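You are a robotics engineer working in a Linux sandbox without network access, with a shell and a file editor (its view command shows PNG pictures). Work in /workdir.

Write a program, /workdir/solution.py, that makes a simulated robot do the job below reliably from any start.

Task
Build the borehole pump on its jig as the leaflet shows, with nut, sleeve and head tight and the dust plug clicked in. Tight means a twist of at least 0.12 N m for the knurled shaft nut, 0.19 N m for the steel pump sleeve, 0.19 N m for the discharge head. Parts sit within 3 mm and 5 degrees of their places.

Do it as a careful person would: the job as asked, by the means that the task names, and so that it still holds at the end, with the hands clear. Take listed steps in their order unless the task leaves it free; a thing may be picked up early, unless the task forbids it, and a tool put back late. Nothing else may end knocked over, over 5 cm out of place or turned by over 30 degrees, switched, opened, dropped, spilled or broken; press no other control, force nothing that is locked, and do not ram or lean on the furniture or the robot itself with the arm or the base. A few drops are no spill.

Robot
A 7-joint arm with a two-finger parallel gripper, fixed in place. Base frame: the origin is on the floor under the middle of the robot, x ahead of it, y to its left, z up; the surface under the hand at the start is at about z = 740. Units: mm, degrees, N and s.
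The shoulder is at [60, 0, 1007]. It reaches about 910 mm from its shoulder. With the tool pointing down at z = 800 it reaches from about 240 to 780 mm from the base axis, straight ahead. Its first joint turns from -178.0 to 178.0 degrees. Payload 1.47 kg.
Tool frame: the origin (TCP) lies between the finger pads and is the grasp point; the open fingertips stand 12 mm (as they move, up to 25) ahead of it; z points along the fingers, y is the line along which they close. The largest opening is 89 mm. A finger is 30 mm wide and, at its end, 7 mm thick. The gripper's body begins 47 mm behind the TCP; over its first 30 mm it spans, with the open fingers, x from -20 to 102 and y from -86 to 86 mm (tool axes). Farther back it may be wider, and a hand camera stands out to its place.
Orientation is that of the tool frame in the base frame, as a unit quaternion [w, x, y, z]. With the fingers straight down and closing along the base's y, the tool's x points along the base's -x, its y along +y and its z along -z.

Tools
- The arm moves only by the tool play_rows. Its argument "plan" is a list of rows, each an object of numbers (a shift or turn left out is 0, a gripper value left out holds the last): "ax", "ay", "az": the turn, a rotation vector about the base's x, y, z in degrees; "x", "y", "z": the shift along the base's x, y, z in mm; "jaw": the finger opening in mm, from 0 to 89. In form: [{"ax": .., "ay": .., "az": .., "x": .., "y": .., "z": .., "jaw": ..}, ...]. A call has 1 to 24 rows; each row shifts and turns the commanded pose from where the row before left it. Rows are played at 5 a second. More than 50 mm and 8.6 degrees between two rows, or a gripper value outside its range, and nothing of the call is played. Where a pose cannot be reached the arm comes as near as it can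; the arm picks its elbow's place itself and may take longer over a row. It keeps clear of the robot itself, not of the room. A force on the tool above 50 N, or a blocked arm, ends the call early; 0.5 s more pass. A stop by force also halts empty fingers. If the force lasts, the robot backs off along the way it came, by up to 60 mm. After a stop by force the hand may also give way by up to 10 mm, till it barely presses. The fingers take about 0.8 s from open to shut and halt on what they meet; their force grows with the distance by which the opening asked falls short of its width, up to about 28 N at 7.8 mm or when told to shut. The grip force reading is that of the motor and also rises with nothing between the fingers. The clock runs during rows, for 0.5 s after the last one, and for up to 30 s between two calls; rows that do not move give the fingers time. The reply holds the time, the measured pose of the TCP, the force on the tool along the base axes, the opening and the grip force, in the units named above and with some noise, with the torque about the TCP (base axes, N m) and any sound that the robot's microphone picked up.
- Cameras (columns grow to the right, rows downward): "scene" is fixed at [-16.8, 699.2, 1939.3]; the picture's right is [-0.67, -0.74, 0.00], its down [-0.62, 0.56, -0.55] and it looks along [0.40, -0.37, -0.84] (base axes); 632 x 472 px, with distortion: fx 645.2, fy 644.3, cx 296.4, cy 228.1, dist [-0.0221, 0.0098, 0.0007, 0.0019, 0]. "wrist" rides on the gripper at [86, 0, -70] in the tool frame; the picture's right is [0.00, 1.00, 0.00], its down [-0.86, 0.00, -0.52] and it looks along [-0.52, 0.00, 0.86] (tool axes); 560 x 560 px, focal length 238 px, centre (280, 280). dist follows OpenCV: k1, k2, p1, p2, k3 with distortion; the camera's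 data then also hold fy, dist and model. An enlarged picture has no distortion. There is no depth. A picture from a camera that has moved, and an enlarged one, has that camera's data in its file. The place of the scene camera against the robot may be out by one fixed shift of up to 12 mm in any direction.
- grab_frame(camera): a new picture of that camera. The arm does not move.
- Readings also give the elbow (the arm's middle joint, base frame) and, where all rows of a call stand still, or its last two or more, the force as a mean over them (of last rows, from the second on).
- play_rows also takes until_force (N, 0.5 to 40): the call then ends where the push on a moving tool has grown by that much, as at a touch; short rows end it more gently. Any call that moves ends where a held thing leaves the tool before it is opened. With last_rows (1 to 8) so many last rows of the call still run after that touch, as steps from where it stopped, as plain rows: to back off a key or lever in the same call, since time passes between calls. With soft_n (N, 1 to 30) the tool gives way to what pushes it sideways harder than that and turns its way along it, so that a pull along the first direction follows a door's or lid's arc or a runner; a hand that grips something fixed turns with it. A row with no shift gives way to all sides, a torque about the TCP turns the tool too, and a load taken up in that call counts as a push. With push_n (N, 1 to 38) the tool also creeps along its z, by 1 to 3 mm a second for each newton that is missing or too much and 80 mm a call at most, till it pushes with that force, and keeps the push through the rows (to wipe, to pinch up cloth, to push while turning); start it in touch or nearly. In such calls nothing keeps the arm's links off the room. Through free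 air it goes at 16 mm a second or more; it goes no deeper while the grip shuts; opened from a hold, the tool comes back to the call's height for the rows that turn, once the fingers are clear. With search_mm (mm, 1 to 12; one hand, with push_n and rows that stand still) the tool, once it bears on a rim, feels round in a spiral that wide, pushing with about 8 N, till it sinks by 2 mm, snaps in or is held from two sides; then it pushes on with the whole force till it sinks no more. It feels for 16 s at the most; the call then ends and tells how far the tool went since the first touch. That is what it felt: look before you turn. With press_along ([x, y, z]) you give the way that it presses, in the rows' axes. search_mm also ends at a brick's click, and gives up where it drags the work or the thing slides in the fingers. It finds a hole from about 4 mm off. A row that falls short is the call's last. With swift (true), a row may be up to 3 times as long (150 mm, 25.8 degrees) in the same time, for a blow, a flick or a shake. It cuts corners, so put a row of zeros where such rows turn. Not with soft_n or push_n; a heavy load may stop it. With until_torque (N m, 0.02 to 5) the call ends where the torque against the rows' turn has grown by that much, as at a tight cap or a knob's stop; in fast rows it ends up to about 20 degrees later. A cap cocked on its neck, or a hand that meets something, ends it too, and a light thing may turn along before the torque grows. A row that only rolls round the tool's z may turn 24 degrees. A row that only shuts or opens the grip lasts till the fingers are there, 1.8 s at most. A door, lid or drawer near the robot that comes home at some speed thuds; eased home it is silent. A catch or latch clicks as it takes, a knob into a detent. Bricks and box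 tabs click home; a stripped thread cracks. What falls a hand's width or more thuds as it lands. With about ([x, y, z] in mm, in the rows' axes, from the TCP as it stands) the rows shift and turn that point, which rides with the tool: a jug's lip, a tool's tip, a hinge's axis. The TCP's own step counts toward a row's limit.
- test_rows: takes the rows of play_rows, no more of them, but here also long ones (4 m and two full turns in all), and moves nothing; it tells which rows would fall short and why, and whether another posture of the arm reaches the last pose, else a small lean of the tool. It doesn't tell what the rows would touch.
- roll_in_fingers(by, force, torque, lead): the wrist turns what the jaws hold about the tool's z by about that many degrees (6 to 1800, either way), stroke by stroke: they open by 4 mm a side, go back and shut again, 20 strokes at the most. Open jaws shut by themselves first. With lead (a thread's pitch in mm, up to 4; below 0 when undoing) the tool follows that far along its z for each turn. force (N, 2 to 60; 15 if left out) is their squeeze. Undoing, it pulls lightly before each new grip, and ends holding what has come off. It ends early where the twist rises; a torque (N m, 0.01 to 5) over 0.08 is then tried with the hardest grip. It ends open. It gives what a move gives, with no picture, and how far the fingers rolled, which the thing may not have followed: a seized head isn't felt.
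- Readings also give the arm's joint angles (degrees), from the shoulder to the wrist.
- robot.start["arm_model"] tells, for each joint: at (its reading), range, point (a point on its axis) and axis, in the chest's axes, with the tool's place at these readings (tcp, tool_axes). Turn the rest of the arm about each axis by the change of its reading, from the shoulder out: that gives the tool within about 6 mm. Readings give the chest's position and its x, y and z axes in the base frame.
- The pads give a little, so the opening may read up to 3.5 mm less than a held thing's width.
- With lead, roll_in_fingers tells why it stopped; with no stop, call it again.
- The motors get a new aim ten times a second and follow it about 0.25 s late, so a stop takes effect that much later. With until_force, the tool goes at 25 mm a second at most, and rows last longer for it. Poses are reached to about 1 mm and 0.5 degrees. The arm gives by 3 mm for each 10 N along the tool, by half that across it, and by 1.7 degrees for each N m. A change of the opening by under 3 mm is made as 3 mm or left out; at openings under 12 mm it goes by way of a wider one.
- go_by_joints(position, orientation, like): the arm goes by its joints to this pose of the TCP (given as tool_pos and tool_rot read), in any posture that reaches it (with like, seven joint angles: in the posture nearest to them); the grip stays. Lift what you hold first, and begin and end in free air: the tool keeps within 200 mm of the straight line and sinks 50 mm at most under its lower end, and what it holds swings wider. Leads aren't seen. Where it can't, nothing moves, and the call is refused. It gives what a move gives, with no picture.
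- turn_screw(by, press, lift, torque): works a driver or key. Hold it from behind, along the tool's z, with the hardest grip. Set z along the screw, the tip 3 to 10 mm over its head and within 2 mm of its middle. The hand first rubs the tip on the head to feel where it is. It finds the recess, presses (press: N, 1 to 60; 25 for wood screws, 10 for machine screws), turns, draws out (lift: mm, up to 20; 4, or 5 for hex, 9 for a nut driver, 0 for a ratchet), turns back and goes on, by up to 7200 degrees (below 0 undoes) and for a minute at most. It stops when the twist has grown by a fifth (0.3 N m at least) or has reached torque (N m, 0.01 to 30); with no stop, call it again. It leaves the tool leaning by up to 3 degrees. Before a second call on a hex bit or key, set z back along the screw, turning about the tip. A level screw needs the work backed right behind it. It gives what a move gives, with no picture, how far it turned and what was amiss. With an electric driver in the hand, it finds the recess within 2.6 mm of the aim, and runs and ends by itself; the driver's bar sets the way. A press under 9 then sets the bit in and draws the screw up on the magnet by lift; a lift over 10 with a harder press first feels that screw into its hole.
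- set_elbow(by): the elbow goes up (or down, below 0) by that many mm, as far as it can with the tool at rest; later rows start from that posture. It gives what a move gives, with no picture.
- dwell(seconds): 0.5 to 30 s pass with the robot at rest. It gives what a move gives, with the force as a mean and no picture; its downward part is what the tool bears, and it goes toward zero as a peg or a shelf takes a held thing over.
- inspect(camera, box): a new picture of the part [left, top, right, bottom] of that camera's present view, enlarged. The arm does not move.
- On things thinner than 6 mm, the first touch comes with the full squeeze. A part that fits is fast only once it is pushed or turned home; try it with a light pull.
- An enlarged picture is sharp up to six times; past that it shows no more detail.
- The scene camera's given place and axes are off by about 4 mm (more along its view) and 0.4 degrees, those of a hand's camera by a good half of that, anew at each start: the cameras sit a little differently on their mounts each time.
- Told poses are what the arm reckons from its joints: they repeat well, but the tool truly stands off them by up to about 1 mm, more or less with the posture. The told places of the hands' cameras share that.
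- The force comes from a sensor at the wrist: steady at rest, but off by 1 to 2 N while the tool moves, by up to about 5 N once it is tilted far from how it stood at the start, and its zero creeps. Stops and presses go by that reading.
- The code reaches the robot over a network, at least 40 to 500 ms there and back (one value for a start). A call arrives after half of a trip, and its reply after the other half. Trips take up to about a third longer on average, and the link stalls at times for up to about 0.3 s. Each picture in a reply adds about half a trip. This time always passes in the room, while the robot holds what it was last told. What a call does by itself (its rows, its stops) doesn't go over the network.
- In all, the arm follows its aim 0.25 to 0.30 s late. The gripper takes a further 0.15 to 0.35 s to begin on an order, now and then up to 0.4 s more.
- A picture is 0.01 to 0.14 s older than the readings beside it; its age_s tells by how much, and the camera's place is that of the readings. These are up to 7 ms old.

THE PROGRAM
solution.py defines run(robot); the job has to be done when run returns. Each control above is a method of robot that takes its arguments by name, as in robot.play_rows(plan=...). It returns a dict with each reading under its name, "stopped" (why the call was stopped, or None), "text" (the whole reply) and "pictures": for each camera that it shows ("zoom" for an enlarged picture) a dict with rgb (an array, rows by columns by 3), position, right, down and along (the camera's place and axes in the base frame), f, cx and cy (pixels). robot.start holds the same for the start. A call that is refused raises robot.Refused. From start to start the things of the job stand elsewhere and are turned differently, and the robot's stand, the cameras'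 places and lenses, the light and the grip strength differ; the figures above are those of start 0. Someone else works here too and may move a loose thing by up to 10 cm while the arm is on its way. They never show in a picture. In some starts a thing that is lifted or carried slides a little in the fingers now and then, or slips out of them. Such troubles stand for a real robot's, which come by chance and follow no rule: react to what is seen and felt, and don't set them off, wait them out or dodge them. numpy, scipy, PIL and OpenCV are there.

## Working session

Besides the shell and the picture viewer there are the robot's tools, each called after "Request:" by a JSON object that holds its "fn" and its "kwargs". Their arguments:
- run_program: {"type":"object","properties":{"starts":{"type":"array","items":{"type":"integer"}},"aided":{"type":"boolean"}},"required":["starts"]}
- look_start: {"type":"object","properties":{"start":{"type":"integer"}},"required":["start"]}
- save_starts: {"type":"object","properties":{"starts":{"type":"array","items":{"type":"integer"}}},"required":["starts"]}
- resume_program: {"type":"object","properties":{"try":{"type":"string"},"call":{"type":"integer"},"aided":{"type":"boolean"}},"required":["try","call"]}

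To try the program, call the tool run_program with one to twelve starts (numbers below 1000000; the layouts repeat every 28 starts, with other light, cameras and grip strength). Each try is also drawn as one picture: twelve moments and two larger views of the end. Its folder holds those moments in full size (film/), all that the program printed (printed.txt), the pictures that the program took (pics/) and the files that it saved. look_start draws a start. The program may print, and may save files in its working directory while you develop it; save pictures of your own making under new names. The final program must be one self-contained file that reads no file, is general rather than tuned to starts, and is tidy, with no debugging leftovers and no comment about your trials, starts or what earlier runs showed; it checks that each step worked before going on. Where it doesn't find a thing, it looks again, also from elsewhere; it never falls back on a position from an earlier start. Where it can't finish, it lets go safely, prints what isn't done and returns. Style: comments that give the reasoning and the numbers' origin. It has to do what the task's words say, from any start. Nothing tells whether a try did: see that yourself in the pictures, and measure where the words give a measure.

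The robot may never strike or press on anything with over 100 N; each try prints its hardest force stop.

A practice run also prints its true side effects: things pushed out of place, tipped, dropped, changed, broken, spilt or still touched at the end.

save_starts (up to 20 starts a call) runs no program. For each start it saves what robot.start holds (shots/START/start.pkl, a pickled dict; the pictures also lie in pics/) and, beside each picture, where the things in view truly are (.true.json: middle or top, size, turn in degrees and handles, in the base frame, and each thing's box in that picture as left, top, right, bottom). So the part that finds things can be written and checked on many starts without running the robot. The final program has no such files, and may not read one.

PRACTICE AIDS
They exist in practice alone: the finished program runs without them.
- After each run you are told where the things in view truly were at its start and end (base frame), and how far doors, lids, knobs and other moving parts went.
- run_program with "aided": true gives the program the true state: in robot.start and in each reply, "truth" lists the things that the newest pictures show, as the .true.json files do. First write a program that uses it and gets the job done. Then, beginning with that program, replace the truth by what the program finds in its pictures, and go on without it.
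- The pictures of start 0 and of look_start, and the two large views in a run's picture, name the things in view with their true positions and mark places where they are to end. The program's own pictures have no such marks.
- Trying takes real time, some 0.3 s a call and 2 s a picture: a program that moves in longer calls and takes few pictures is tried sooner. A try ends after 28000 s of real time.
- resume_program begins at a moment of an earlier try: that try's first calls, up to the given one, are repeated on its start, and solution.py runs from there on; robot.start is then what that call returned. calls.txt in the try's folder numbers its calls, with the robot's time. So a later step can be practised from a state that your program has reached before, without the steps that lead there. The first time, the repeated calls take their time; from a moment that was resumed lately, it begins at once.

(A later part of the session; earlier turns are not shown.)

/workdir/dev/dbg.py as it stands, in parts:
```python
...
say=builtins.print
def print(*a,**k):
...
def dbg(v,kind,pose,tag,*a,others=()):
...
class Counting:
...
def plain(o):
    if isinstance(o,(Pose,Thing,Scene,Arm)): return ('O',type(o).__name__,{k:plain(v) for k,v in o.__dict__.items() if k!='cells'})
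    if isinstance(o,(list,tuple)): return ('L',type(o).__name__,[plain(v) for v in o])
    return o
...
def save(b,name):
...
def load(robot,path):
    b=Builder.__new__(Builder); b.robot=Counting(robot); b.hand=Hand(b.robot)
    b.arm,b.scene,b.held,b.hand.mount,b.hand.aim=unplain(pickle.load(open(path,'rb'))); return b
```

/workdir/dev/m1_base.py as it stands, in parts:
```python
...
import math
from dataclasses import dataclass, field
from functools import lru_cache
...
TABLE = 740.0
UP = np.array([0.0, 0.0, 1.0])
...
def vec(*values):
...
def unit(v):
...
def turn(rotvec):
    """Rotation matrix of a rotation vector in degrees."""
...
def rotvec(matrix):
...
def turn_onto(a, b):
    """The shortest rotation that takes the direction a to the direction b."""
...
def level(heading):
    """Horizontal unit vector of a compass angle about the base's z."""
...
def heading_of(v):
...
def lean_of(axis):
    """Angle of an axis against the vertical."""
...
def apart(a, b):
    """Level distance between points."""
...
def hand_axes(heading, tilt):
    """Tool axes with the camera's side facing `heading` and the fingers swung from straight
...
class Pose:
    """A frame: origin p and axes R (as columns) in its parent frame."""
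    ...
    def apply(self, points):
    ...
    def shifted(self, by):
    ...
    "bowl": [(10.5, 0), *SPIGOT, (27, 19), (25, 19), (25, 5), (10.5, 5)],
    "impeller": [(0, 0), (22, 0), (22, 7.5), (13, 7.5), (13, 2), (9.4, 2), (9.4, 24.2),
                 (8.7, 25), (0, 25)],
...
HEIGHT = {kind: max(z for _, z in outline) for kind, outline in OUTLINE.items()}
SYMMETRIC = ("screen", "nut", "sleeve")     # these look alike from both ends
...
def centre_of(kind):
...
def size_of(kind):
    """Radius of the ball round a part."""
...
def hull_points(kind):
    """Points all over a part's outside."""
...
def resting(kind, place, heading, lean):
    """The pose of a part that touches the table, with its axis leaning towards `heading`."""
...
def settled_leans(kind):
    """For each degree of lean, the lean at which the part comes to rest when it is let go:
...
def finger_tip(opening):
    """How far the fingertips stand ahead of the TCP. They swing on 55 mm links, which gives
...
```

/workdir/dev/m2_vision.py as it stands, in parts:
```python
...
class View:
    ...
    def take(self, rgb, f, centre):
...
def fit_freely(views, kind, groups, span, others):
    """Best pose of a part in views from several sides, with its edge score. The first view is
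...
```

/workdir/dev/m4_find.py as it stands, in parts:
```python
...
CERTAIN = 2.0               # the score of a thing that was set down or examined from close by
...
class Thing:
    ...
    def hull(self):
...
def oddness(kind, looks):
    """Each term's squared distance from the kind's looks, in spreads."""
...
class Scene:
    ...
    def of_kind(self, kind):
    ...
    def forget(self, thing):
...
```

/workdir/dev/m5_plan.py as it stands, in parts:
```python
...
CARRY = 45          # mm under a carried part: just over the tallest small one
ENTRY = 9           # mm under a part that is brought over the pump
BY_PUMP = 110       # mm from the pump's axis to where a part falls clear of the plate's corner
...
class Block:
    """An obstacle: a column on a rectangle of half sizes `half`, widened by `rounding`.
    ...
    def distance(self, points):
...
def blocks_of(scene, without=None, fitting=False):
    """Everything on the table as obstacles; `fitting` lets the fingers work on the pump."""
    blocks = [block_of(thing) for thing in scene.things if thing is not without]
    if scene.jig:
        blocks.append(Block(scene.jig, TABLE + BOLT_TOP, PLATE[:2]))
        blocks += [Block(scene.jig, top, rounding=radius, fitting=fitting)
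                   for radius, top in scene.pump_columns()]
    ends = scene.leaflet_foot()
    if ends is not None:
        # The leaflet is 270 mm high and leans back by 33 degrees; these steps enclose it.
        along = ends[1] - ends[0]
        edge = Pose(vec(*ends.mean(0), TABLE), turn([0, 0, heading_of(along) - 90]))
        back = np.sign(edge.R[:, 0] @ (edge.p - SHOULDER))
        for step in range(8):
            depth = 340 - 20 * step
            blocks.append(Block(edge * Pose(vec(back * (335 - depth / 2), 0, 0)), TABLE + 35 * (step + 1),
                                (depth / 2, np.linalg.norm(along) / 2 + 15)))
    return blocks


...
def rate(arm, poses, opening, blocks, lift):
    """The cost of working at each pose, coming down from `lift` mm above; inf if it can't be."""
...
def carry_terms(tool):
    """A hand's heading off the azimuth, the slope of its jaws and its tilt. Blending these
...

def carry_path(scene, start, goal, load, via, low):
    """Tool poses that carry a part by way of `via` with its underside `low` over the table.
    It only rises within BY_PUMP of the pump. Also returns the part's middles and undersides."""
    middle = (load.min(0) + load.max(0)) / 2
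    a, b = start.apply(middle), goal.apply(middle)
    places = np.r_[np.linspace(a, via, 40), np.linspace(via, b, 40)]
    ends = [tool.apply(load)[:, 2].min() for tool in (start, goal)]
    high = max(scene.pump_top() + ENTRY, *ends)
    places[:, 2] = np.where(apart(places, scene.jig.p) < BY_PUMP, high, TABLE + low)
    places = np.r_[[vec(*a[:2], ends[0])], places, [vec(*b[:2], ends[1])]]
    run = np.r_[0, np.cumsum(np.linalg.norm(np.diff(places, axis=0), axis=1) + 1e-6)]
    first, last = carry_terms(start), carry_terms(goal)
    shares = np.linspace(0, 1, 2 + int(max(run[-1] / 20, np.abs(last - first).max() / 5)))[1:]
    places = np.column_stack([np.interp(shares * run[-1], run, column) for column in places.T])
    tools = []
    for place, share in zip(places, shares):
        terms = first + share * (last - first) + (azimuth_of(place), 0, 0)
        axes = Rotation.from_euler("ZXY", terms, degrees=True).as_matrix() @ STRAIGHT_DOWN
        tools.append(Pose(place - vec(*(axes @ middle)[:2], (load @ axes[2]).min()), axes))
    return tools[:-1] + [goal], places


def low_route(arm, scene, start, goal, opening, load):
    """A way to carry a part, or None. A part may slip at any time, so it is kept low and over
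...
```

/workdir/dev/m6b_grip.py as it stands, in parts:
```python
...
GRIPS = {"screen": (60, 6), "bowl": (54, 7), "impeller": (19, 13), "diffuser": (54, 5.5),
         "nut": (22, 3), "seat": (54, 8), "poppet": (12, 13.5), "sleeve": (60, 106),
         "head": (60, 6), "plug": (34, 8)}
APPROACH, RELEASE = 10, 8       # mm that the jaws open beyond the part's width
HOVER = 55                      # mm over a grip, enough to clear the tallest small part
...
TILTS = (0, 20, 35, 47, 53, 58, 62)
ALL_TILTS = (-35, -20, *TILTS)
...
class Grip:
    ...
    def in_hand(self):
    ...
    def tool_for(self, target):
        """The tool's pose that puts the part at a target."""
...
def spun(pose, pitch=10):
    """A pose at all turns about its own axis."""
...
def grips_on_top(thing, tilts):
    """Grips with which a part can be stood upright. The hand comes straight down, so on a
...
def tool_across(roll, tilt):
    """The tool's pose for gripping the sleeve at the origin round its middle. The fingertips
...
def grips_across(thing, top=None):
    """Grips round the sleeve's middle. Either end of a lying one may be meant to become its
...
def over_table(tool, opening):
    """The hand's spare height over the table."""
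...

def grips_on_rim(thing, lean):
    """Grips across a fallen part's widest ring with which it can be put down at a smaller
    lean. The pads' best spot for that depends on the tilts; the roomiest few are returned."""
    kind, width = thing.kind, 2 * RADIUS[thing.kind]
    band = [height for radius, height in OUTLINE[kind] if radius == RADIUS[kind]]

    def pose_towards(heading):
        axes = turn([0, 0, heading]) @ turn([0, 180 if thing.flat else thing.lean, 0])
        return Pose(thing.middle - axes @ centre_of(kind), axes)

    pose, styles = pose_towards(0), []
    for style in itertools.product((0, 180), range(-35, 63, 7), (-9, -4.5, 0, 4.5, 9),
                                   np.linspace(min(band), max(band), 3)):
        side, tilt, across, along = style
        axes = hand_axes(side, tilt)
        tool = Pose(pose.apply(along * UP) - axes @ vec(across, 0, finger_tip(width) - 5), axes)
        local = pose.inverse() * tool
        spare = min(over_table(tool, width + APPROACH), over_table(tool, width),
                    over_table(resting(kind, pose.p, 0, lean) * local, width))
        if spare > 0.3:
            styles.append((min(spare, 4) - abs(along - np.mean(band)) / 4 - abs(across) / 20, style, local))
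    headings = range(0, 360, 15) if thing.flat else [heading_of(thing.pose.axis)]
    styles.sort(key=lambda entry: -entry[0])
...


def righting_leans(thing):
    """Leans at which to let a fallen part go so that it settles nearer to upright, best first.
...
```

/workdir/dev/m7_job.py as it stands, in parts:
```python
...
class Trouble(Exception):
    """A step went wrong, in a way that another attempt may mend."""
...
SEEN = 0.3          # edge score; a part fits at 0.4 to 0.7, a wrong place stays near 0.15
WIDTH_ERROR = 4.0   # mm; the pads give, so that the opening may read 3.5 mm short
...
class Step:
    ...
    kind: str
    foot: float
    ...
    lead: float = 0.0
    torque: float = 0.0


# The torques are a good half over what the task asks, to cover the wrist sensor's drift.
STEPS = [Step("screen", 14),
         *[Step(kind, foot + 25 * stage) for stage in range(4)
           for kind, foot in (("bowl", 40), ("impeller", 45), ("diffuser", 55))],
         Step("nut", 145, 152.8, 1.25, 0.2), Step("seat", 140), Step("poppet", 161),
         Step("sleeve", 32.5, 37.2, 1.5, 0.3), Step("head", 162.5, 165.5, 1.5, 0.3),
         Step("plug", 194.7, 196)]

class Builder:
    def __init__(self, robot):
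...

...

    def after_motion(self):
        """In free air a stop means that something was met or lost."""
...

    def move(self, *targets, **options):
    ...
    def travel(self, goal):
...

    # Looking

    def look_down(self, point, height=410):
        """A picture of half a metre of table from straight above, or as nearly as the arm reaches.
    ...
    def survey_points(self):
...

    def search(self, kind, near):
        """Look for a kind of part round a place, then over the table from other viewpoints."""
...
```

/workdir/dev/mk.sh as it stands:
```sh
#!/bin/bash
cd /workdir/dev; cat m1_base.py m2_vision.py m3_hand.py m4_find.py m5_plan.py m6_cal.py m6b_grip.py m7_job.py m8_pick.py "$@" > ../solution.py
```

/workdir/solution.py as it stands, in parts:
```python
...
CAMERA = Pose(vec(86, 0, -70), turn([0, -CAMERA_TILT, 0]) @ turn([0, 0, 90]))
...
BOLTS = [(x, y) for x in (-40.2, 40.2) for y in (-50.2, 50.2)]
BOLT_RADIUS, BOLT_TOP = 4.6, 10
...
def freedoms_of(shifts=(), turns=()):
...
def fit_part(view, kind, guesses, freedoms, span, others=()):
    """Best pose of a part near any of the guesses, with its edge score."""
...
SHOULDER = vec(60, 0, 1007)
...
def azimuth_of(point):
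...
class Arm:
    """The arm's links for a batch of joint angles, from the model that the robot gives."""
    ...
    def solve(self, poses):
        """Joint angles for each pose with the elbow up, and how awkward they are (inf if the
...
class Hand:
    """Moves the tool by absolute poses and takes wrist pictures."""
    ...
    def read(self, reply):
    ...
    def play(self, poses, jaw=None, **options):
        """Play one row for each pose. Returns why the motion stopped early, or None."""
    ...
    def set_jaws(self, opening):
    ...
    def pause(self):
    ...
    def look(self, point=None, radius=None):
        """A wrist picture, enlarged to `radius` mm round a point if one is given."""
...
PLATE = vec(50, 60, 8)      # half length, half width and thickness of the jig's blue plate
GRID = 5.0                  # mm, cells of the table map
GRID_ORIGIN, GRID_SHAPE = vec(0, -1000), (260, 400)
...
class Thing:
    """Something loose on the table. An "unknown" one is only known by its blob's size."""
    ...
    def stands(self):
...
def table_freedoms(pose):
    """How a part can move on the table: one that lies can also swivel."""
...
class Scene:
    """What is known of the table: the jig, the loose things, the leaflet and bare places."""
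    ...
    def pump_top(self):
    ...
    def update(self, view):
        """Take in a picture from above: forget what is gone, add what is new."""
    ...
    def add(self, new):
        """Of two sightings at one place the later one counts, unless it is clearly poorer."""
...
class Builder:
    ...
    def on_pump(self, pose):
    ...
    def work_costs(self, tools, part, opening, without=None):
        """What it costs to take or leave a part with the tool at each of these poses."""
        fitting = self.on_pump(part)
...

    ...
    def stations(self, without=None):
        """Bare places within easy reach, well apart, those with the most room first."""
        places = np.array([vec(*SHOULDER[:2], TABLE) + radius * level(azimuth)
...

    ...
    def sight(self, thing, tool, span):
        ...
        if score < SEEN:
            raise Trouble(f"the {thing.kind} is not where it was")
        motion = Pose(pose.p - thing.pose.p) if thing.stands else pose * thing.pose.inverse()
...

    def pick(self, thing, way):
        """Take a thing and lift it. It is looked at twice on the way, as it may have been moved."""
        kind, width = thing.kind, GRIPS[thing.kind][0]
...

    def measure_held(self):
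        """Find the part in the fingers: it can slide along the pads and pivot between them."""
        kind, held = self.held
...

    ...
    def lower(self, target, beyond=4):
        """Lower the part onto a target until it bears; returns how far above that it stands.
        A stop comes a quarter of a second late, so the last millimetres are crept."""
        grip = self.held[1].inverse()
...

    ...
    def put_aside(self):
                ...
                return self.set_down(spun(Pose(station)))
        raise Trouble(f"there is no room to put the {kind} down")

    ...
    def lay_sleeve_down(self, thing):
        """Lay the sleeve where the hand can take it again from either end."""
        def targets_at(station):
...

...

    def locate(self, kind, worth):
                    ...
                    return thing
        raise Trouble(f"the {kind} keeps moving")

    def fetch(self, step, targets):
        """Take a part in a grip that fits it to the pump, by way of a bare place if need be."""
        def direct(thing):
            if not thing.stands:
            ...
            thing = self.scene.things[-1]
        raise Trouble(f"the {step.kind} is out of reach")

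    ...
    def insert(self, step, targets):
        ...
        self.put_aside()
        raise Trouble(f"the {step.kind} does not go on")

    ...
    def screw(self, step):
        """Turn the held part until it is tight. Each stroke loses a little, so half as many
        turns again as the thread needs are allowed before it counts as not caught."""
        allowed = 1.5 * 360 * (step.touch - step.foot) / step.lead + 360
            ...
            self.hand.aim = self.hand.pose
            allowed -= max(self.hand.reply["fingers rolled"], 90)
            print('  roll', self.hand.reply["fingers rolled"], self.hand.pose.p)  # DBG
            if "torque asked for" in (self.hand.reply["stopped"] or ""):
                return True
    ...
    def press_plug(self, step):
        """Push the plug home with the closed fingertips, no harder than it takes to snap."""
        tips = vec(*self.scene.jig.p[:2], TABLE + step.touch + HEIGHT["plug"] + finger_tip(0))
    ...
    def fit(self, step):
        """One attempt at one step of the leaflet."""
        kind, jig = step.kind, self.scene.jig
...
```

```bash
cd /workdir/dev; python3 - <<'EOF'
def sub(f,a,b,n=1):
    s=open(f).read(); assert s.count(a)>=1,(f,a); open(f,'w').write(s.replace(a,b) if n==0 else s.replace(a,b,n))
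def between(f,a,b,new):
    s=open(f).read(); i=s.index(a); j=s.index(b,i) if b else len(s); open(f,'w').write(s[:i]+new+s[j:])
f='m6b_grip.py'
sub(f,'def grips_on_rim(thing, lean):','def grips_on_rim(thing, lean, gap):')
sub(f,'''can be put down at a smaller
    lean. The pads' best spot for that depends on the tilts; the roomiest few are returned."""''','''can be let go at a smaller lean,
    `gap` over the table. The pads' best spot depends on the tilts; the roomiest few are kept."""''')
sub(f,'over_table(resting(kind, pose.p, 0, lean) * local, width))','over_table(resting(kind, pose.p, 0, lean) * local, width) + gap)')
sub('m1_base.py','import dataclass, field','import dataclass, field, replace')
f='m5_plan.py'
sub(f,'''        blocks.append(Block(scene.jig, TABLE + BOLT_TOP, PLATE[:2]))
''','''        blocks.append(Block(scene.jig, TABLE + PLATE[2], PLATE[:2]))
        blocks += [Block(scene.jig * Pose(vec(x, y, 0)), TABLE + BOLT_TOP, rounding=BOLT_RADIUS)
                   for x, y in BOLTS]
''')
f='m7_job.py'
between(f,'class Builder:','    def after_motion','''# Where a part that landed on a rim is tried next: (shift, spin). The fits leave about 1 mm.
PROBES = [(np.zeros(3), 0)] * 2 + [(1.4 * level(heading), spin)
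                                   for heading, spin in zip(range(0, 360, 60), (4, -4, 8, -8, 4, -4))]
HOME_ERROR = 2.3    # mm; measuring is good to about 1.5, and a part on a rim is 4 too high


class Builder:
    def __init__(self, robot):
        self.robot = robot
        self.arm, self.hand, self.scene = Arm(robot.start), Hand(robot), Scene()
        self.held = None        # the grip on the part in the fingers
        self.missing = None     # (kind, last place) of a part that fell or is not as mapped
        self.sleeve_top = None  # which way the sleeve's upper end points, once that is known
        self.fast = False       # whether the present step's part has turned tight or clicked

    # Moving about

    def load_points(self):
        return self.held.in_hand.apply(hull_points(self.held.kind)) if self.held else None

    def held_pose(self):
        return self.hand.pose * self.held.in_hand

    def check_grip(self):
        """The jaws are told to shut, so they close in as soon as the part has left them."""
        if self.held and self.hand.reply["stopped"]:
            self.hand.pause()
        if self.held and self.hand.opening < self.held.width - WIDTH_ERROR:
            self.missing = self.held.kind, self.held_pose().apply(centre_of(self.held.kind))
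            self.release(0)
            raise Trouble(f"the {self.missing[0]} slipped out of the fingers")

''')
sub(f,'''    # Looking
''','''    def carry(self, goal):
        tools = low_route(self.arm, self.scene, self.hand.aim, goal, self.hand.opening, self.load_points())
        if tools is None:
            print('  HIGH CARRY')  # DBG
            self.travel(goal)
        else:
            self.move(*tools)
            print('  carry', len(tools), (self.hand.joints - self.arm.solve([goal])[0][0]).round())  # DBG

    # Looking
''')
between(f,'    def search(self',None,'''    def viewpoints(self, point):
        """Hand poses that see a point from above and from two sides, past the pump. At these
        tilts the camera looks straight down on it, or 35 degrees off that."""
        blocks, sides = blocks_of(self.scene), []
        for tilts in ((24,), (-10, 58), (-10, 58)):
            tools = [Pose(point, hand_axes(heading, tilt)) * Pose(-back * UP)
                     for back in (120, 170, 220) for tilt in tilts for heading in range(0, 360, 30)]
            rays = np.array([tool.apply(CAMERA.p) - point for tool in tools])
            cost = rate(self.arm, tools, 89, blocks, 0) + np.linalg.norm(rays, axis=1) / 40
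            cost += [6 * any(np.any(block.distance(np.linspace(point, point + ray, 12)[1:]) < 10)
                             for block in blocks) for ray in rays]
            for side in sides[1:]:
                cost += 10 * np.maximum(unit(rays[:, :2]) @ unit(side[:2]), 0)
            if np.isfinite(cost).any():
                sides.append(rays[cost.argmin()])
                yield tools[cost.argmin()]

    def examine(self, kind, point, radius, groups, span):
        """The poses that fit a part near a point, seen from three sides, best first."""
        self.hand.set_jaws(89)
        views = []
        for tool in self.viewpoints(point):
            self.travel(tool)
            views.append(self.hand.look(point, radius))
        fits = fit_freely(views, kind, groups, span, [("jig", self.scene.jig)]) if views else []
        for view in views if fits else (): dbg(view, kind, fits[0][0], 'examine', point, [(round(s, 2), round(lean_of(p.axis))) for p, s in fits[:6]], fits[0][0].p)  # DBG
        return [pose for pose, score in fits if score > SEEN]

    def examine_table(self, kind, place):
        """Map a part that may have fallen: at rest on any side, or propped on something."""
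        most = 90 if kind in SYMMETRIC else 180
        rests = {lean for lean in settled_leans(kind) if lean <= most}
        groups = [[resting(kind, place, heading, lean) for heading in np.linspace(
            0, 360, math.ceil(30 * math.sin(math.radians(lean)) + 1e-6), endpoint=False)]
            for lean in rests | {lean for lean in (12, 25, 155, 168) if lean < most}]
        for pose in self.examine(kind, vec(*place[:2], TABLE + 15), size_of(kind) + 35, groups, 20):
            thing = Thing(kind, pose, CERTAIN)
            if thing.lean > most + 5:
                thing.pose = pose * Pose(HEIGHT[kind] * UP, turn([180, 0, 0]))
            rest = min(rests, key=lambda lean: abs(lean - thing.lean))
            over = thing.hull()[:, 2].min() - TABLE
            if abs(rest - thing.lean) < 3 and over < 2.5:
                # A part at rest is known better from its shape than from the pictures.
                exact = resting(kind, thing.middle, heading_of(thing.pose.axis), rest)
                thing.pose = Pose(exact.p, turn_onto(thing.pose.axis, exact.axis) @ thing.pose.R)
            if -3 < over < 30:
                self.scene.add(thing)
                return

    def examine_pump(self, step):
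        """Map a part that is on the pump: at home, or stuck higher up, perhaps cocked."""
        kind, home = step.kind, self.place_for(step.foot)
        span = max(self.scene.pump_top() - home.p[2], 0)
        leans = [np.eye(3)] + [turn(15 * level(heading)) for heading in range(0, 360, 45)]
        groups = [[Pose(home.p + height * UP, lean) for lean in leans] for height in np.arange(0, span + 12, 12)]
        point = home.p + centre_of(kind) + span / 2 * UP
        for pose in self.examine(kind, point, size_of(kind) + span / 2 + 15, groups, 6):
            if pose.p[2] > home.p[2] - HOME_ERROR and self.scene.on_pump(pose.p):
                self.scene.add(Thing(kind, pose, CERTAIN))
                return

    def search(self, kind, near):
        """Look for a part round a place, on the pump, then over the table from other viewpoints."""
        steps = STEPS[len(self.scene.fitted):]
        around = [near] + [near + 170 * level(heading) for heading in range(0, 360, 90)]
        views = [(point, 410) for point in around] \\
            + [(point + shift, height) for shift, height in ((vec(-40, 70, 0), 450), (vec(30, -60, 0), 370))
               for point in self.survey_points()]

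        def all_found():
            return len(self.scene.of_kind(kind)) >= sum(step.kind == kind for step in steps)

        examined = []
        for point, height in views:
            patches = self.scene.update(self.look_down(point, height))
            print('  patches', [(p[:2], l) for p, l in patches])  # DBG
            for place, looks in patches:
                # A fall changes a part's outline from above, but not its colour.
                if oddness(kind, looks)[3:].sum() < 16 and all(apart(place, old) > 15 for old in examined):
                    examined.append(place)
                    self.examine_table(kind, place)
            if point is near and not all_found() and kind == steps[0].kind \\
                    and apart(near, self.scene.jig.p) < BY_PUMP:
                self.examine_pump(steps[0])
            if all_found():
                return
        raise Trouble(f"a {kind} is not to be found")

''')
EOF
cat > m8_pick.py <<'EOF'
    # Planning grips

    def place_for(self, height):
        """The pose on the pump's axis at this height over the table."""
        return Pose(vec(*self.scene.jig.p[:2], TABLE + height), self.scene.jig.R)

    def lift_from(self, part):
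        """How far a part has to rise from a pose to be free of the pump, or of its neighbours."""
        if self.scene.on_pump(part.p):
            return max(self.scene.pump_top() + ENTRY - part.p[2], 30)
        return HOVER

    def work_costs(self, tools, part, opening, without):
        """What it costs to take or leave a part with the tool at each of these poses."""
        blocks = blocks_of(self.scene, without, self.scene.on_pump(part.p))
        return rate(self.arm, tools, opening, blocks, self.lift_from(part))

    def place_costs(self, grip, targets, without=None):
        """The cost of leaving the part at each target, and the hand's twist there."""
        tools = [grip.tool_for(target) for target in targets]
        return (self.work_costs(tools, targets[0], grip.width + RELEASE, without),
                np.array([carry_terms(tool)[0] for tool in tools]))

    def best_grip(self, thing, grips, targets):
        """The cheapest grip that also serves to leave the thing at a target: (cost, grip)."""
        if not grips or not targets:
            return np.inf, None
        cost = self.work_costs([grip.tool for grip in grips], thing.pose, grips[0].width + APPROACH, thing)
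        later = {}
        for i in np.flatnonzero(np.isfinite(cost)):
            if grips[i].style not in later:
                later[grips[i].style] = self.place_costs(grips[i], targets, thing)
            cost[i] += with_twist(*later[grips[i].style], grips[i].tool).min()
        return cost.min(), grips[cost.argmin()]

    def stations(self, without=None):
        """Bare places within easy reach, well apart, those with the most room first."""
        places = np.array([vec(*SHOULDER[:2], TABLE) + radius * level(azimuth)
                           for radius in range(380, 621, 30) for azimuth in range(-55, 56, 4)])
        room = np.min([block.distance(places) for block in blocks_of(self.scene, without)], axis=0)
        bare = cv2.erode(self.scene.bare.astype(np.uint8), np.ones((17, 17), np.uint8))
        room *= bare[tuple(np.round((places[:, :2] - GRID_ORIGIN) / GRID).astype(int).T)]
        # The forearm needs room beside the pump as well; beyond that, a short way is best.
        merit = np.minimum(room, 130) - np.abs(apart(places, self.scene.jig.p) - 250) / 10 \
            - apart(places, without.middle if without else self.hand.pose.p) / 20
        chosen = []
        for i in np.argsort(-merit):
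            if room[i] > 50 and all(apart(places[i], other) > 90 for other in chosen):
                chosen.append(places[i])
        return chosen[:6]

    # Taking hold and letting go

    def close_up(self, kind, pose):
        return self.hand.look(pose.apply(centre_of(kind)), size_of(kind) + 12)

    def sight(self, thing, grip, span):
        """Look at a thing from where the hand is, and move a grip on it to where it is now."""
        view = self.close_up(thing.kind, grip.part)
        pose, score = fit_part(view, thing.kind, [grip.part], table_freedoms(thing), span,
                               [("jig", self.scene.jig)])
        dbg(view, thing.kind, pose, 'sight', score, pose.p - grip.part.p)  # DBG
        if score < SEEN:
            self.scene.forget(thing)
            self.missing = thing.kind, thing.middle
            raise Trouble(f"the {thing.kind} is not where it was")
        swivel = 0 if thing.flat else heading_of(pose.axis) - heading_of(grip.part.axis)
        motion = Pose(pose.p, turn(swivel * UP)) * Pose(-grip.part.p)
        thing.pose = pose
        return replace(grip, part=pose, tool=motion * grip.tool)

    def pick(self, thing, grip):
        """Take a thing and lift it. It is looked at twice on the way, as it may have been moved."""
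        above = self.lift_from(thing.pose) * UP
        print('  pick', thing.kind, thing.pose.p, round(thing.lean), grip.style, carry_terms(grip.tool).round())  # DBG
        self.travel(grip.tool.shifted(above))
        self.hand.set_jaws(grip.width + APPROACH)
        grip = self.sight(thing, grip, 8)
        self.move(grip.tool.shifted(above))
        self.move(grip.tool, stride=5, until_force=5)
        grip = self.sight(thing, grip, 4)
        if np.linalg.norm(grip.tool.p - self.hand.aim.p) > 1:
            self.move(grip.tool)
        self.hand.set_jaws(0)
        if abs(self.hand.opening - grip.width) > WIDTH_ERROR:
            self.hand.set_jaws(grip.width + APPROACH)
            self.scene.forget(thing)
            self.missing = thing.kind, thing.middle
            raise Trouble(f"the jaws did not close on the {thing.kind}")
        # The jaws centre the part between them.
        closing = self.hand.pose.R[:, 1]
        self.held = replace(grip, tool=self.hand.pose,
                            part=grip.part.shifted(closing * (closing @ (self.hand.pose.p - thing.middle))))
        self.scene.forget(thing)
        self.lift()

    def lift(self):
        """Raise the held part straight up, off the pump or to the height for carrying."""
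        part = self.held_pose()
        if self.scene.on_pump(part.p):
            self.move(self.hand.aim.shifted(self.lift_from(part) * UP), stride=5, until_force=15)
        else:
            underside = self.hand.pose.apply(self.load_points())[:, 2].min()
            self.move(self.hand.aim.shifted(max(TABLE + CARRY - underside, 1) * UP), stride=15)

    def measure_held(self):
        """Find the part in the fingers: it can slide along the pads and pivot between them."""
        kind, tool, pose = self.held.kind, self.hand.pose, self.held_pose()
        view = self.close_up(kind, pose)
        x, y, z = tool.R.T
        freedoms = freedoms_of(shifts=[2 * x, 0.7 * y, 2 * z], turns=[2 * y, 0.3 * x, 0.3 * z])
        others = [("jig", self.scene.jig)]
        fitted, score = fit_part(view, kind, [pose], freedoms, 4, others)
        pads = tool.apply(vec(0, 0, 15))
        moved = [Pose(pads - sag * UP, turn(pitch * y)) * pose.shifted(-pads)
                 for sag in (-3, 0, 3, 6, 9) for pitch in (-12, -6, 0, 6, 12)]
        far, far_score = fit_part(view, kind, moved, freedoms, 9, others)
        if far_score > score + 0.04:
            fitted, score = far, far_score
        dbg(view, kind, fitted, 'held', score, far_score, fitted.p - pose.p, rotvec(fitted.R @ pose.R.T))  # DBG
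        if score > SEEN:
            self.held = replace(self.held, tool=tool, part=fitted)
        return score > SEEN

    def hover(self, targets, lift):
        """Carry the part over the best of the targets; returns that target, or None."""
        cost = with_twist(*self.place_costs(self.held, targets), self.hand.pose)
        if np.isfinite(cost).any():
            self.carry(self.held.tool_for(targets[cost.argmin()].shifted(lift * UP)))
            return targets[cost.argmin()]
        return None

    def lower(self, target, beyond):
        """Lower the part onto a target until it bears; returns how far above that it stands.
        A stop comes a quarter of a second late, so the last millimetres are crept."""
        above = self.held_pose().p[2] - target.p[2]
        tool = self.held.tool_for(target)
        self.move(tool.shifted(above * UP))
        if above < 9 or not self.hand.move(tool.shifted(7 * UP), stride=5, until_force=5):
            self.check_grip()
            self.hand.move(tool.shifted(-beyond * UP), stride=1.5, until_force=5)
        self.check_grip()
        print('  lower', self.held_pose().p - target.p, self.hand.force)  # DBG
        return self.held_pose().p[2] - target.p[2]

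    def release(self, rise):
        width, self.held = self.held.width, None
        self.hand.set_jaws(width + RELEASE)
        if rise:
            self.move(self.hand.aim.shifted(rise * UP), stride=15)

    def set_down(self, targets):
        """Leave the held part on the table at one of the targets; returns it as a thing, or
        None if this grip can't."""
        target = self.hover(targets, 25)
        if target is None:
            return None
        self.measure_held()
        if self.lower(target, beyond=15) > 12:
            self.lift()
            self.scene.things.append(Thing("unknown", Pose(target.p), size=(60, 60)))
            raise Trouble("something is in the way on the table")
        thing = Thing(self.held.kind, target, CERTAIN)
        self.scene.things.append(thing)
        self.release(HOVER)
        return thing

    def put_aside(self):
        """Put the held part on a bare place, upright if the grip allows, else as it hangs."""
        kind, lean = self.held.kind, lean_of(self.held_pose().axis)
        for station in self.stations():
            if self.set_down(spun(Pose(station))):
                return
        for station in self.stations():
            if self.let_topple([resting(kind, station, heading, lean).shifted(7 * UP)
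                                for heading in range(0, 360, 15)]):
                return
        raise Trouble(f"there is no room to put the {kind} down")

    def let_topple(self, targets):
        """Set the held part down where it may not stay, so that it has to be looked at again."""
        thing = self.set_down(targets)
        if thing:
            self.scene.forget(thing)
            self.missing = thing.kind, thing.middle
        return thing

    # Getting a part into the right grip

    def transfer(self, thing, grips, targets_at, leave):
        """Move a thing to a bare place, if it can be; `targets_at` gives its possible poses there."""
        for station in self.stations(thing) if grips else ():
            targets = targets_at(station)
            cost, grip = self.best_grip(thing, grips, targets)
            if np.isfinite(cost):
                self.pick(thing, grip)
                left = leave(targets)
                if left is None:
                    raise Trouble(f"the {thing.kind} can't be put down with this grip")
                return left
        return None

    def stand_up(self, thing, grips):
        return self.transfer(thing, grips, lambda station: spun(Pose(station)), self.set_down)

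    def turn_over(self, thing):
        """Turn a fallen part towards upright. The hand tilts through 97 degrees, so a part that
        lies on its back takes two goes, resting on its rim in between."""
        for gap, lean in itertools.product((0, 7), righting_leans(thing)):
            def targets_at(station):
                return [resting(thing.kind, station, heading, lean).shifted(gap * UP)
                        for heading in range(0, 360, 15)]
            if self.transfer(thing, grips_on_rim(thing, lean, gap), targets_at, self.let_topple):
                return True
        return False

    def lay_sleeve_down(self, thing):
        """Lay the sleeve where the hand can take it again from either end."""
        def targets_at(station):
            poses = [resting("sleeve", station, heading, 90) for heading in range(0, 360, 15)]
            cost = self.work_costs([pose * tool_across(0, 70) for pose in poses], Pose(station),
                                   GRIPS["sleeve"][0] + APPROACH, thing)
            both = cost + np.roll(cost, len(poses) // 2)
            return [pose for pose, c in zip(poses, both) if np.isfinite(c) and c < both.min() + 2]

        top, self.sleeve_top = self.sleeve_top, None
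        laid = self.transfer(thing, grips_across(thing), targets_at, self.set_down)
        if laid and top is not None:
            self.sleeve_top = laid.pose.R @ thing.pose.R.T @ top
        return laid

    def upside_down(self, thing):
        return thing.kind == "sleeve" and self.sleeve_top is not None and self.sleeve_top[2] < -0.5

    def rearrange(self, thing):
        """One move that brings a thing nearer to standing free and upright, if there is one."""
        if thing.kind == "sleeve" and not thing.flat:
            top, self.sleeve_top = self.sleeve_top, None
            return self.stand_up(thing, grips_across(thing, top)) or self.lay_sleeve_down(thing)
        if self.upside_down(thing):
            return self.lay_sleeve_down(thing)
        return self.stand_up(thing, grips_on_top(thing, ALL_TILTS)) or self.turn_over(thing)

    def make_room(self, thing):
        """Move one of a thing's neighbours out of the hand's way, if that can be done."""
        neighbours = [other for other in self.scene.things if other is not thing
                      and other.kind != "unknown" and apart(other.middle, thing.middle) < 170]
        return any(self.rearrange(other)
                   for other in sorted(neighbours, key=lambda other: apart(other.middle, thing.middle)))

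    def locate(self, kind, worth):
        """The part of a kind that is best to take. It and its neighbours are looked at afresh."""
        for _ in range(5):
            if self.missing:
                missing, self.missing = self.missing, None
                self.search(*missing)
            if not self.scene.of_kind(kind):
                self.search(kind, self.scene.jig.p)
            old = min(self.scene.of_kind(kind), key=worth)
            if not self.scene.on_pump(old.middle):
                self.scene.update(self.look_down(old.middle))
            for thing in self.scene.of_kind(kind):
                if apart(thing.middle, old.middle) < 30:
                    return thing
            self.missing = kind, old.middle
        raise Trouble(f"the {kind} keeps moving")

    def fetch(self, step):
        """Take a part in a grip that fits it to the pump, by way of a bare place if need be.
        Takes nothing if the part turns out to be home already."""
        def direct(thing):
            if self.upside_down(thing) or (thing.kind == "sleeve" and not thing.flat):
                return np.inf, None
            # Threads are turned about the tool's axis, so they need an upright hand.
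            return self.best_grip(thing, grips_on_top(thing, (0,) if step.lead else TILTS),
                                  spun(self.place_for(step.bearing)))

        def worth(thing):
            # One on the pump is in the way. Taking near ones first clears the way for far ones.
            if self.scene.on_pump(thing.middle):
                return -1
            return min(direct(thing)[0], 50) + apart(thing.middle, self.scene.jig.p) / 100

        for _ in range(8):
            thing = self.locate(step.kind, worth)
            if self.is_home(step, thing.pose):
                self.scene.forget(thing)
                return
            cost, grip = direct(thing)
            if np.isfinite(cost):
                self.pick(thing, grip)
                return
            if not (self.rearrange(thing) or self.make_room(thing)):
                break
        raise Trouble(f"the {step.kind} is out of reach")

    # Fitting a part to the pump

    def is_home(self, step, pose):
        return (self.fast or step.touch is None) and apart(pose.p, self.scene.jig.p) < 2.5 \
            and abs(pose.p[2] - TABLE - step.foot) < HOME_ERROR and lean_of(pose.axis) < 3

    def insert(self, step):
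        """Bring the held part down to where it first bears. If it lands on a rim, it is
        measured again and tried a little to each side."""
        targets = spun(self.place_for(step.bearing), 60 if step.kind == "impeller" else 10)
        target = self.hover(targets, self.scene.pump_top() + ENTRY - targets[0].p[2])
        for shift, spin in PROBES if target else ():
            if not self.measure_held() or np.isinf(self.place_costs(self.held, [target])[0][0]):
                break
            above = self.lower(Pose(target.p + shift, target.R @ turn([0, 0, spin])), beyond=4)
            if above < HOME_ERROR:
                return above
            self.move(self.hand.aim.shifted(6 * UP))
        self.lift()
        self.put_aside()
        raise Trouble(f"the {step.kind} does not go on")

    def screw(self, step):
        """Turn the held part until it is tight. Each stroke loses a little, so half as many
        turns again as the thread needs are allowed before it counts as not caught."""
        allowed = 1.5 * 360 * (step.touch - step.foot) / step.lead + 360
        self.held = None
        while allowed > 90:
            self.hand.read(self.robot.roll_in_fingers(by=min(allowed, 1800), force=20, lead=step.lead,
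                                                      torque=step.torque))
            self.hand.aim = self.hand.pose
            allowed -= max(self.hand.reply["fingers rolled"], 90)
            print('  roll', self.hand.reply["fingers rolled"], self.hand.pose.p)  # DBG
            if "torque asked for" in (self.hand.reply["stopped"] or ""):
                return True
        return False

    def press_plug(self, step):
        """Push the plug home with the closed fingertips, no harder than it takes to snap."""
        tips = self.place_for(step.touch + HEIGHT["plug"] + finger_tip(0)).p
        tool = Pose(tips, hand_axes(azimuth_of(tips), 0))
        self.travel(tool.shifted(15 * UP))
        self.hand.set_jaws(0)
        self.hand.move(tool.shifted(-4 * UP), stride=1.5, until_force=3)
        clicked = False
        for push in (24, 34):
            if not clicked:
                self.hand.play([self.hand.aim] * 16, push_n=push)
                self.hand.aim = self.hand.pose
                clicked = any(sound in str(self.hand.reply.get("heard")) for sound in ("snap", "click"))
        self.move(self.hand.aim.shifted(40 * UP))
        self.hand.set_jaws(60)
        return clicked

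    def seen_home(self, step):
        """Whether a picture from just above shows the part in its place."""
        home = self.place_for(step.foot)
        view = self.close_up(step.kind, home)
        freedoms = freedoms_of(shifts=np.diag([1.5, 1.5, 2]), turns=np.eye(3)[:2] * 2)
        pose, score = fit_part(view, step.kind, [home, home.shifted(4 * UP)], freedoms, 3,
                               [("jig", self.scene.jig)])
        dbg(view, step.kind, pose, 'placed', score, pose.p - home.p, lean_of(pose.axis))  # DBG
        return score > SEEN and self.is_home(step, pose)

    def fit(self, step):
        """One attempt at one step of the leaflet."""
        if self.held and self.held.kind != step.kind:
            self.put_aside()
        if self.held is None:
            self.fetch(step)
            if self.held is None:
                return
        if self.insert(step) < -HOME_ERROR and step.kind == "sleeve":
            # Only one end takes the jig's thread; the other slides past it, down to the screen.
            self.lift()
            self.put_aside()
            self.sleeve_top = -UP
            raise Trouble("the sleeve was upside down")
        self.missing = step.kind, self.scene.jig.p      # until it is seen to be home
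        if step.lead:
            self.fast = self.screw(step)
            self.move(self.hand.aim.shifted(40 * UP), stride=15)
        else:
            self.release(15 if step.foot < 100 else 30)
            self.fast = step.kind == "plug" and self.press_plug(step)
        home = self.seen_home(step)
        self.move(self.hand.aim.shifted(max(self.lift_from(self.place_for(step.foot)) - 15, 5) * UP))
        if not home:
            raise Trouble(f"the {step.kind} is not seen to be home")
        self.missing = None

    def back_off(self):
        """After a trouble, get the hand up and out of whatever it was at."""
        if self.held:
            self.lift()
        else:
            self.hand.move(self.hand.aim.shifted(self.lift_from(self.hand.aim) * UP), stride=15)

    def persist(self, action, *arguments):
        """Try an action again after each trouble; the last trouble is passed on."""
        for attempt in range(ATTEMPTS):
            try:
                if attempt:
                    self.back_off()
                return action(*arguments)
            except Trouble as trouble:
                print('TROUBLE', self.robot.n, trouble)  # DBG
                if attempt == ATTEMPTS - 1:
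                    raise

    def build(self):
        for action in (self.find_jig, self.calibrate, self.survey):
            self.persist(action)
        print(collections.Counter(t.kind for t in self.scene.things))  # DBG
        self.carry_on()

    def carry_on(self, last=99):
        for step in STEPS[len(self.scene.fitted):last]:
            save(self, len(self.scene.fitted))  # DBG
            self.fast = False
            self.persist(self.fit, step)
            self.scene.fitted.append((step.kind, self.place_for(step.foot)))


def run(robot):
    guarded(lambda: Builder(Counting(robot)).build())
EOF
python3 - <<'EOF'
def sub(f,a,b,n=1):
    s=open(f).read(); assert s.count(a)>=1,(f,a); open(f,'w').write(s.replace(a,b) if n==0 else s.replace(a,b,n))
sub('m7_job.py','''    torque: float = 0.0

''','''    torque: float = 0.0

    @property
    def bearing(self):
        return self.touch or self.foot

''')
sub('m7_job.py','HOME_ERROR = 2.3 ','ATTEMPTS = 9\nHOME_ERROR = 2.3 ')
sub('m5_plan.py','def carry_path','''def with_twist(costs, twists, tool):
    """Costs of goals, raised by how far the hand has to turn to get there from a pose."""
    return costs + np.abs(twists - carry_terms(tool)[0]) / 60


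def carry_path''')
sub('dbg.py','Pose,Thing,Scene,Arm)','Pose,Thing,Scene,Arm,Grip)')
sub('dbg.py','''    b=Builder.__new__(Builder); b.robot=Counting(robot); b.hand=Hand(b.robot)
''','''    b=Builder.__new__(Builder); b.robot=Counting(robot); b.hand=Hand(b.robot); b.missing=b.sleeve_top=None; b.fast=False
''')
open('dbg.py','a').write('''
def guarded(f):
    import traceback
    try: f(); print('DONE'); say('DONE')
    except Exception as e: print('FAILED',traceback.format_exc()); say('FAILED',repr(e)[:80])
''')
EOF
cat > rs.sh <<'EOF'
#!/bin/bash
# summary of the logs of run number $1
for d in /workdir/runs/$(printf %03d $1)_*; do echo "== $(basename $d) $(grep CK $d/log.txt | tail -1) $(grep -E '^(DONE|FAILED)' $d/log.txt | cut -c1-6) high=$(grep -c 'HIGH CARRY' $d/log.txt)"; grep -E "TROUBLE|!!" $d/log.txt | grep -vE "torque asked|snap" | cut -c1-${2:-130} | head -${3:-12}; grep Counter $d/log.txt | grep unknown;  grep -A99 FAILED $d/log.txt | tail -3 | cut -c1-150; done
EOF
./mk.sh dbg.py; cd ..; python3 -c "import solution" && python3 -m pyflakes solution.py 2>&1 | head
```

```text
python3.13: No module named pyflakes
```

Request:
{"fn": "run_program", "kwargs": {"starts": [29]}}

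```text
start 29: the program ran to its end; ended at 1616 s after 739 calls; force stops 0; side effects: none; picture: runs/030_start29/film.png
truly, at the start (base frame, mm): suction screen middle [870.0, -152.0, 749.0], turned -10.0 degrees; stage bowl middle [494.0, 46.0, 749.0], turned 113.0 degrees; stage impeller middle [607.0, 304.0, 752.0], turned -60.0 degrees; stage diffuser middle [712.0, 42.0, 747.0], turned -23.0 degrees; stage bowl middle [746.0, 125.0, 749.0], turned -178.0 degrees; stage impeller middle [499.0, 325.0, 752.0], turned 25.0 degrees; stage diffuser middle [416.0, 296.0, 747.0], turned 69.0 degrees; stage bowl middle [763.0, 491.0, 749.0], turned -118.0 degrees; stage impeller middle [298.0, 403.0, 752.0], turned -46.0 degrees; stage diffuser middle [683.0, 351.0, 747.0], turned 94.0 degrees; stage bowl middle [395.0, 155.0, 749.0], turned 62.0 degrees; stage impeller middle [623.0, 223.0, 752.0], turned 23.0 degrees; stage diffuser middle [667.0, 524.0, 747.0], turned -123.0 degrees; valve seat middle [498.0, -171.0, 755.0], turned -136.0 degrees; valve poppet middle [758.0, -44.0, 752.0], turned -73.0 degrees; knurled shaft nut middle [539.0, 171.0, 746.0], turned 82.0 degrees
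truly, at the end (base frame, mm): suction screen middle [595.0, 51.0, 763.0], turned 61.0 degrees; steel pump sleeve middle [595.0, 50.0, 839.0], turned -91.0 degrees; discharge head middle [595.0, 50.0, 922.0], turned 75.0 degrees; red dust plug middle [595.0, 50.0, 943.0], turned 43.0 degrees; leaflet middle [953.0, 205.0, 873.0], turned -85.0 degrees
DONE
```

```bash
cd /workdir; dev/rs.sh 30; grep -E "carry" runs/030_start29/log.txt | cut -c1-80 | paste - - | head -12; grep -E "pick" runs/030_start29/log.txt | cut -c1-80 | paste - - 
```

```text
== 030_start29 CK 18 call 707 t 1561.8 DONE high=1
TROUBLE 319 the impeller is not where it was
  !! 664.6 None stopped in row 9: the held thing left the tool; the commanded pose is now the measured one [678.5 361.3 817.5] 0.0
TROUBLE 366 the diffuser slipped out of the fingers
  !! 1084.0 None stopped in row 7: the held thing left the tool; the commanded pose is now the measured one [ 555.9 -125.1  912.5]
TROUBLE 510 the sleeve slipped out of the fingers
  !! 1131.4 None stopped in row 1: the held thing left the tool; the commanded pose is now the measured one [ 602.7 -164.5  921.4]
TROUBLE 540 the sleeve slipped out of the fingers
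TROUBLE 578 the sleeve is not seen to be home
TROUBLE 653 a sleeve is not to be found
TROUBLE 672 the sleeve is not where it was
  carry 23 [-15.   1.  19.   1.  -7.  -6.   3.]	  carry 15 [ 12.   0. -14.   1.   5.  -4.  -2.]
  carry 20 [-14.   0.  15.   0.  -2.  -2.   1.]	  carry 12 [-8.  0. 10.  0. -4. -2.  2.]
  carry 18 [ 3. -0. -3.  0.  1. -1. -1.]	  carry 20 [-2.  0.  3.  0. -1. -1.  1.]
  carry 22 [ 10.   0. -12.   1.   5.  -3.  -3.]	  carry 12 [-4.  0.  5.  0. -1.  1.  0.]
  carry 22 [ 3.  0. -5.  0.  3. -1. -1.]	  carry 22 [ 5. -0. -6.  0.  2. -0. -1.]
  carry 30 [ 63.  26. -78.   4.  46. -18. -30.]	  carry 32 [ 18.   1. -21.  -0.   6.   0.  -4.]
  carry 25 [ 11.  -0. -11.   0.   1.  -0.  -1.]	  carry 15 [ 4. -0. -4.  0.  1. -0. -1.]
  carry 18 [-10.   0.  11.  -0.  -3.   0.   2.]	  carry 16 [-3.  0.  3. -0. -1.  0.  1.]
  carry 19 [-25.   8.  36.   3. -27. -14.  12.]	  carry 20 [-9.  0. 10. -0. -2.  0.  1.]
  carry 31 [-23.   1.  25.   0.  -7.   0.   5.]	  carry 13 [-9. -0. 10.  0. -2. -1.  1.]
  pick screen [ 871.98 -153.49  740.  ] 0 (62,) [ 31.   0. -62.]	  pick bowl [746.93 124.21 740.  ] 0 (58,) [-71.   0. -58.]
  pick impeller [623.35 223.11 740.  ] 0 (62,) [100.   0. -62.]	  pick diffuser [712.57  41.37 740.  ] 0 (53,) [ 87.   0. -53.]
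  pick bowl [395.22 155.34 740.  ] 0 (58,) [-96.   0. -58.]	  pick impeller [607.5  304.07 740.  ] 0 (58,) [ 92.   0. -58.]
  pick diffuser [416.01 296.25 740.  ] 0 (53,) [-101.    0.  -53.]	  pick bowl [494.81  45.94 740.  ] 0 (47,) [-77.   0. -47.]
  pick impeller [499.76 324.77 740.  ] 0 (62,) [-88.   0. -62.]	  pick diffuser [683.41 351.   740.  ] 0 (0,) [1. 0. 0.]
  pick bowl [764.02 491.49 740.  ] 0 (47,) [-15.   0. -47.]	  pick impeller [299.36 402.83 740.  ] 0 (0,) [1. 0. 0.]
  pick impeller [392.25 381.21 740.  ] 0 (0,) [-2.  0.  0.]	  pick diffuser [667.86 523.84 740.  ] 0 (20,) [ -1.   0. -20.]
  pick diffuser [679.65 399.56 740.  ] 0 (20,) [ -2.   0. -20.]	  pick nut [539.17 170.88 740.  ] 0 (0,) [0. 0. 0.]
  pick seat [ 498.71 -171.83  740.  ] 0 (0,) [1. 0. 0.]	  pick poppet [758.82 -44.51 740.  ] 0 (0,) [4. 0. 0.]
  pick sleeve [ 631.91 -373.23  770.  ] 90 (-10, 60) [ 96. -10.  30.]	  pick sleeve [ 646.22 -201.85  740.  ] 0 (0,) [-1.  0.  0.]
  pick sleeve [ 603.8  -164.34  740.  ] 0 (0,) [-2.  0.  0.]	  pick sleeve [ 605.37 -165.26  740.  ] 0 (0,) [-0.  0.  0.]
  pick sleeve [594.62  47.84 777.28] 1 (0,) [-5.  1.  0.]	  pick head [ 368.47 -365.94  740.  ] 0 (0,) [-0.  0.  0.]
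  pick plug [632.73 -36.93 740.  ] 0 (35,) [ 84.   0. -35.]	
```

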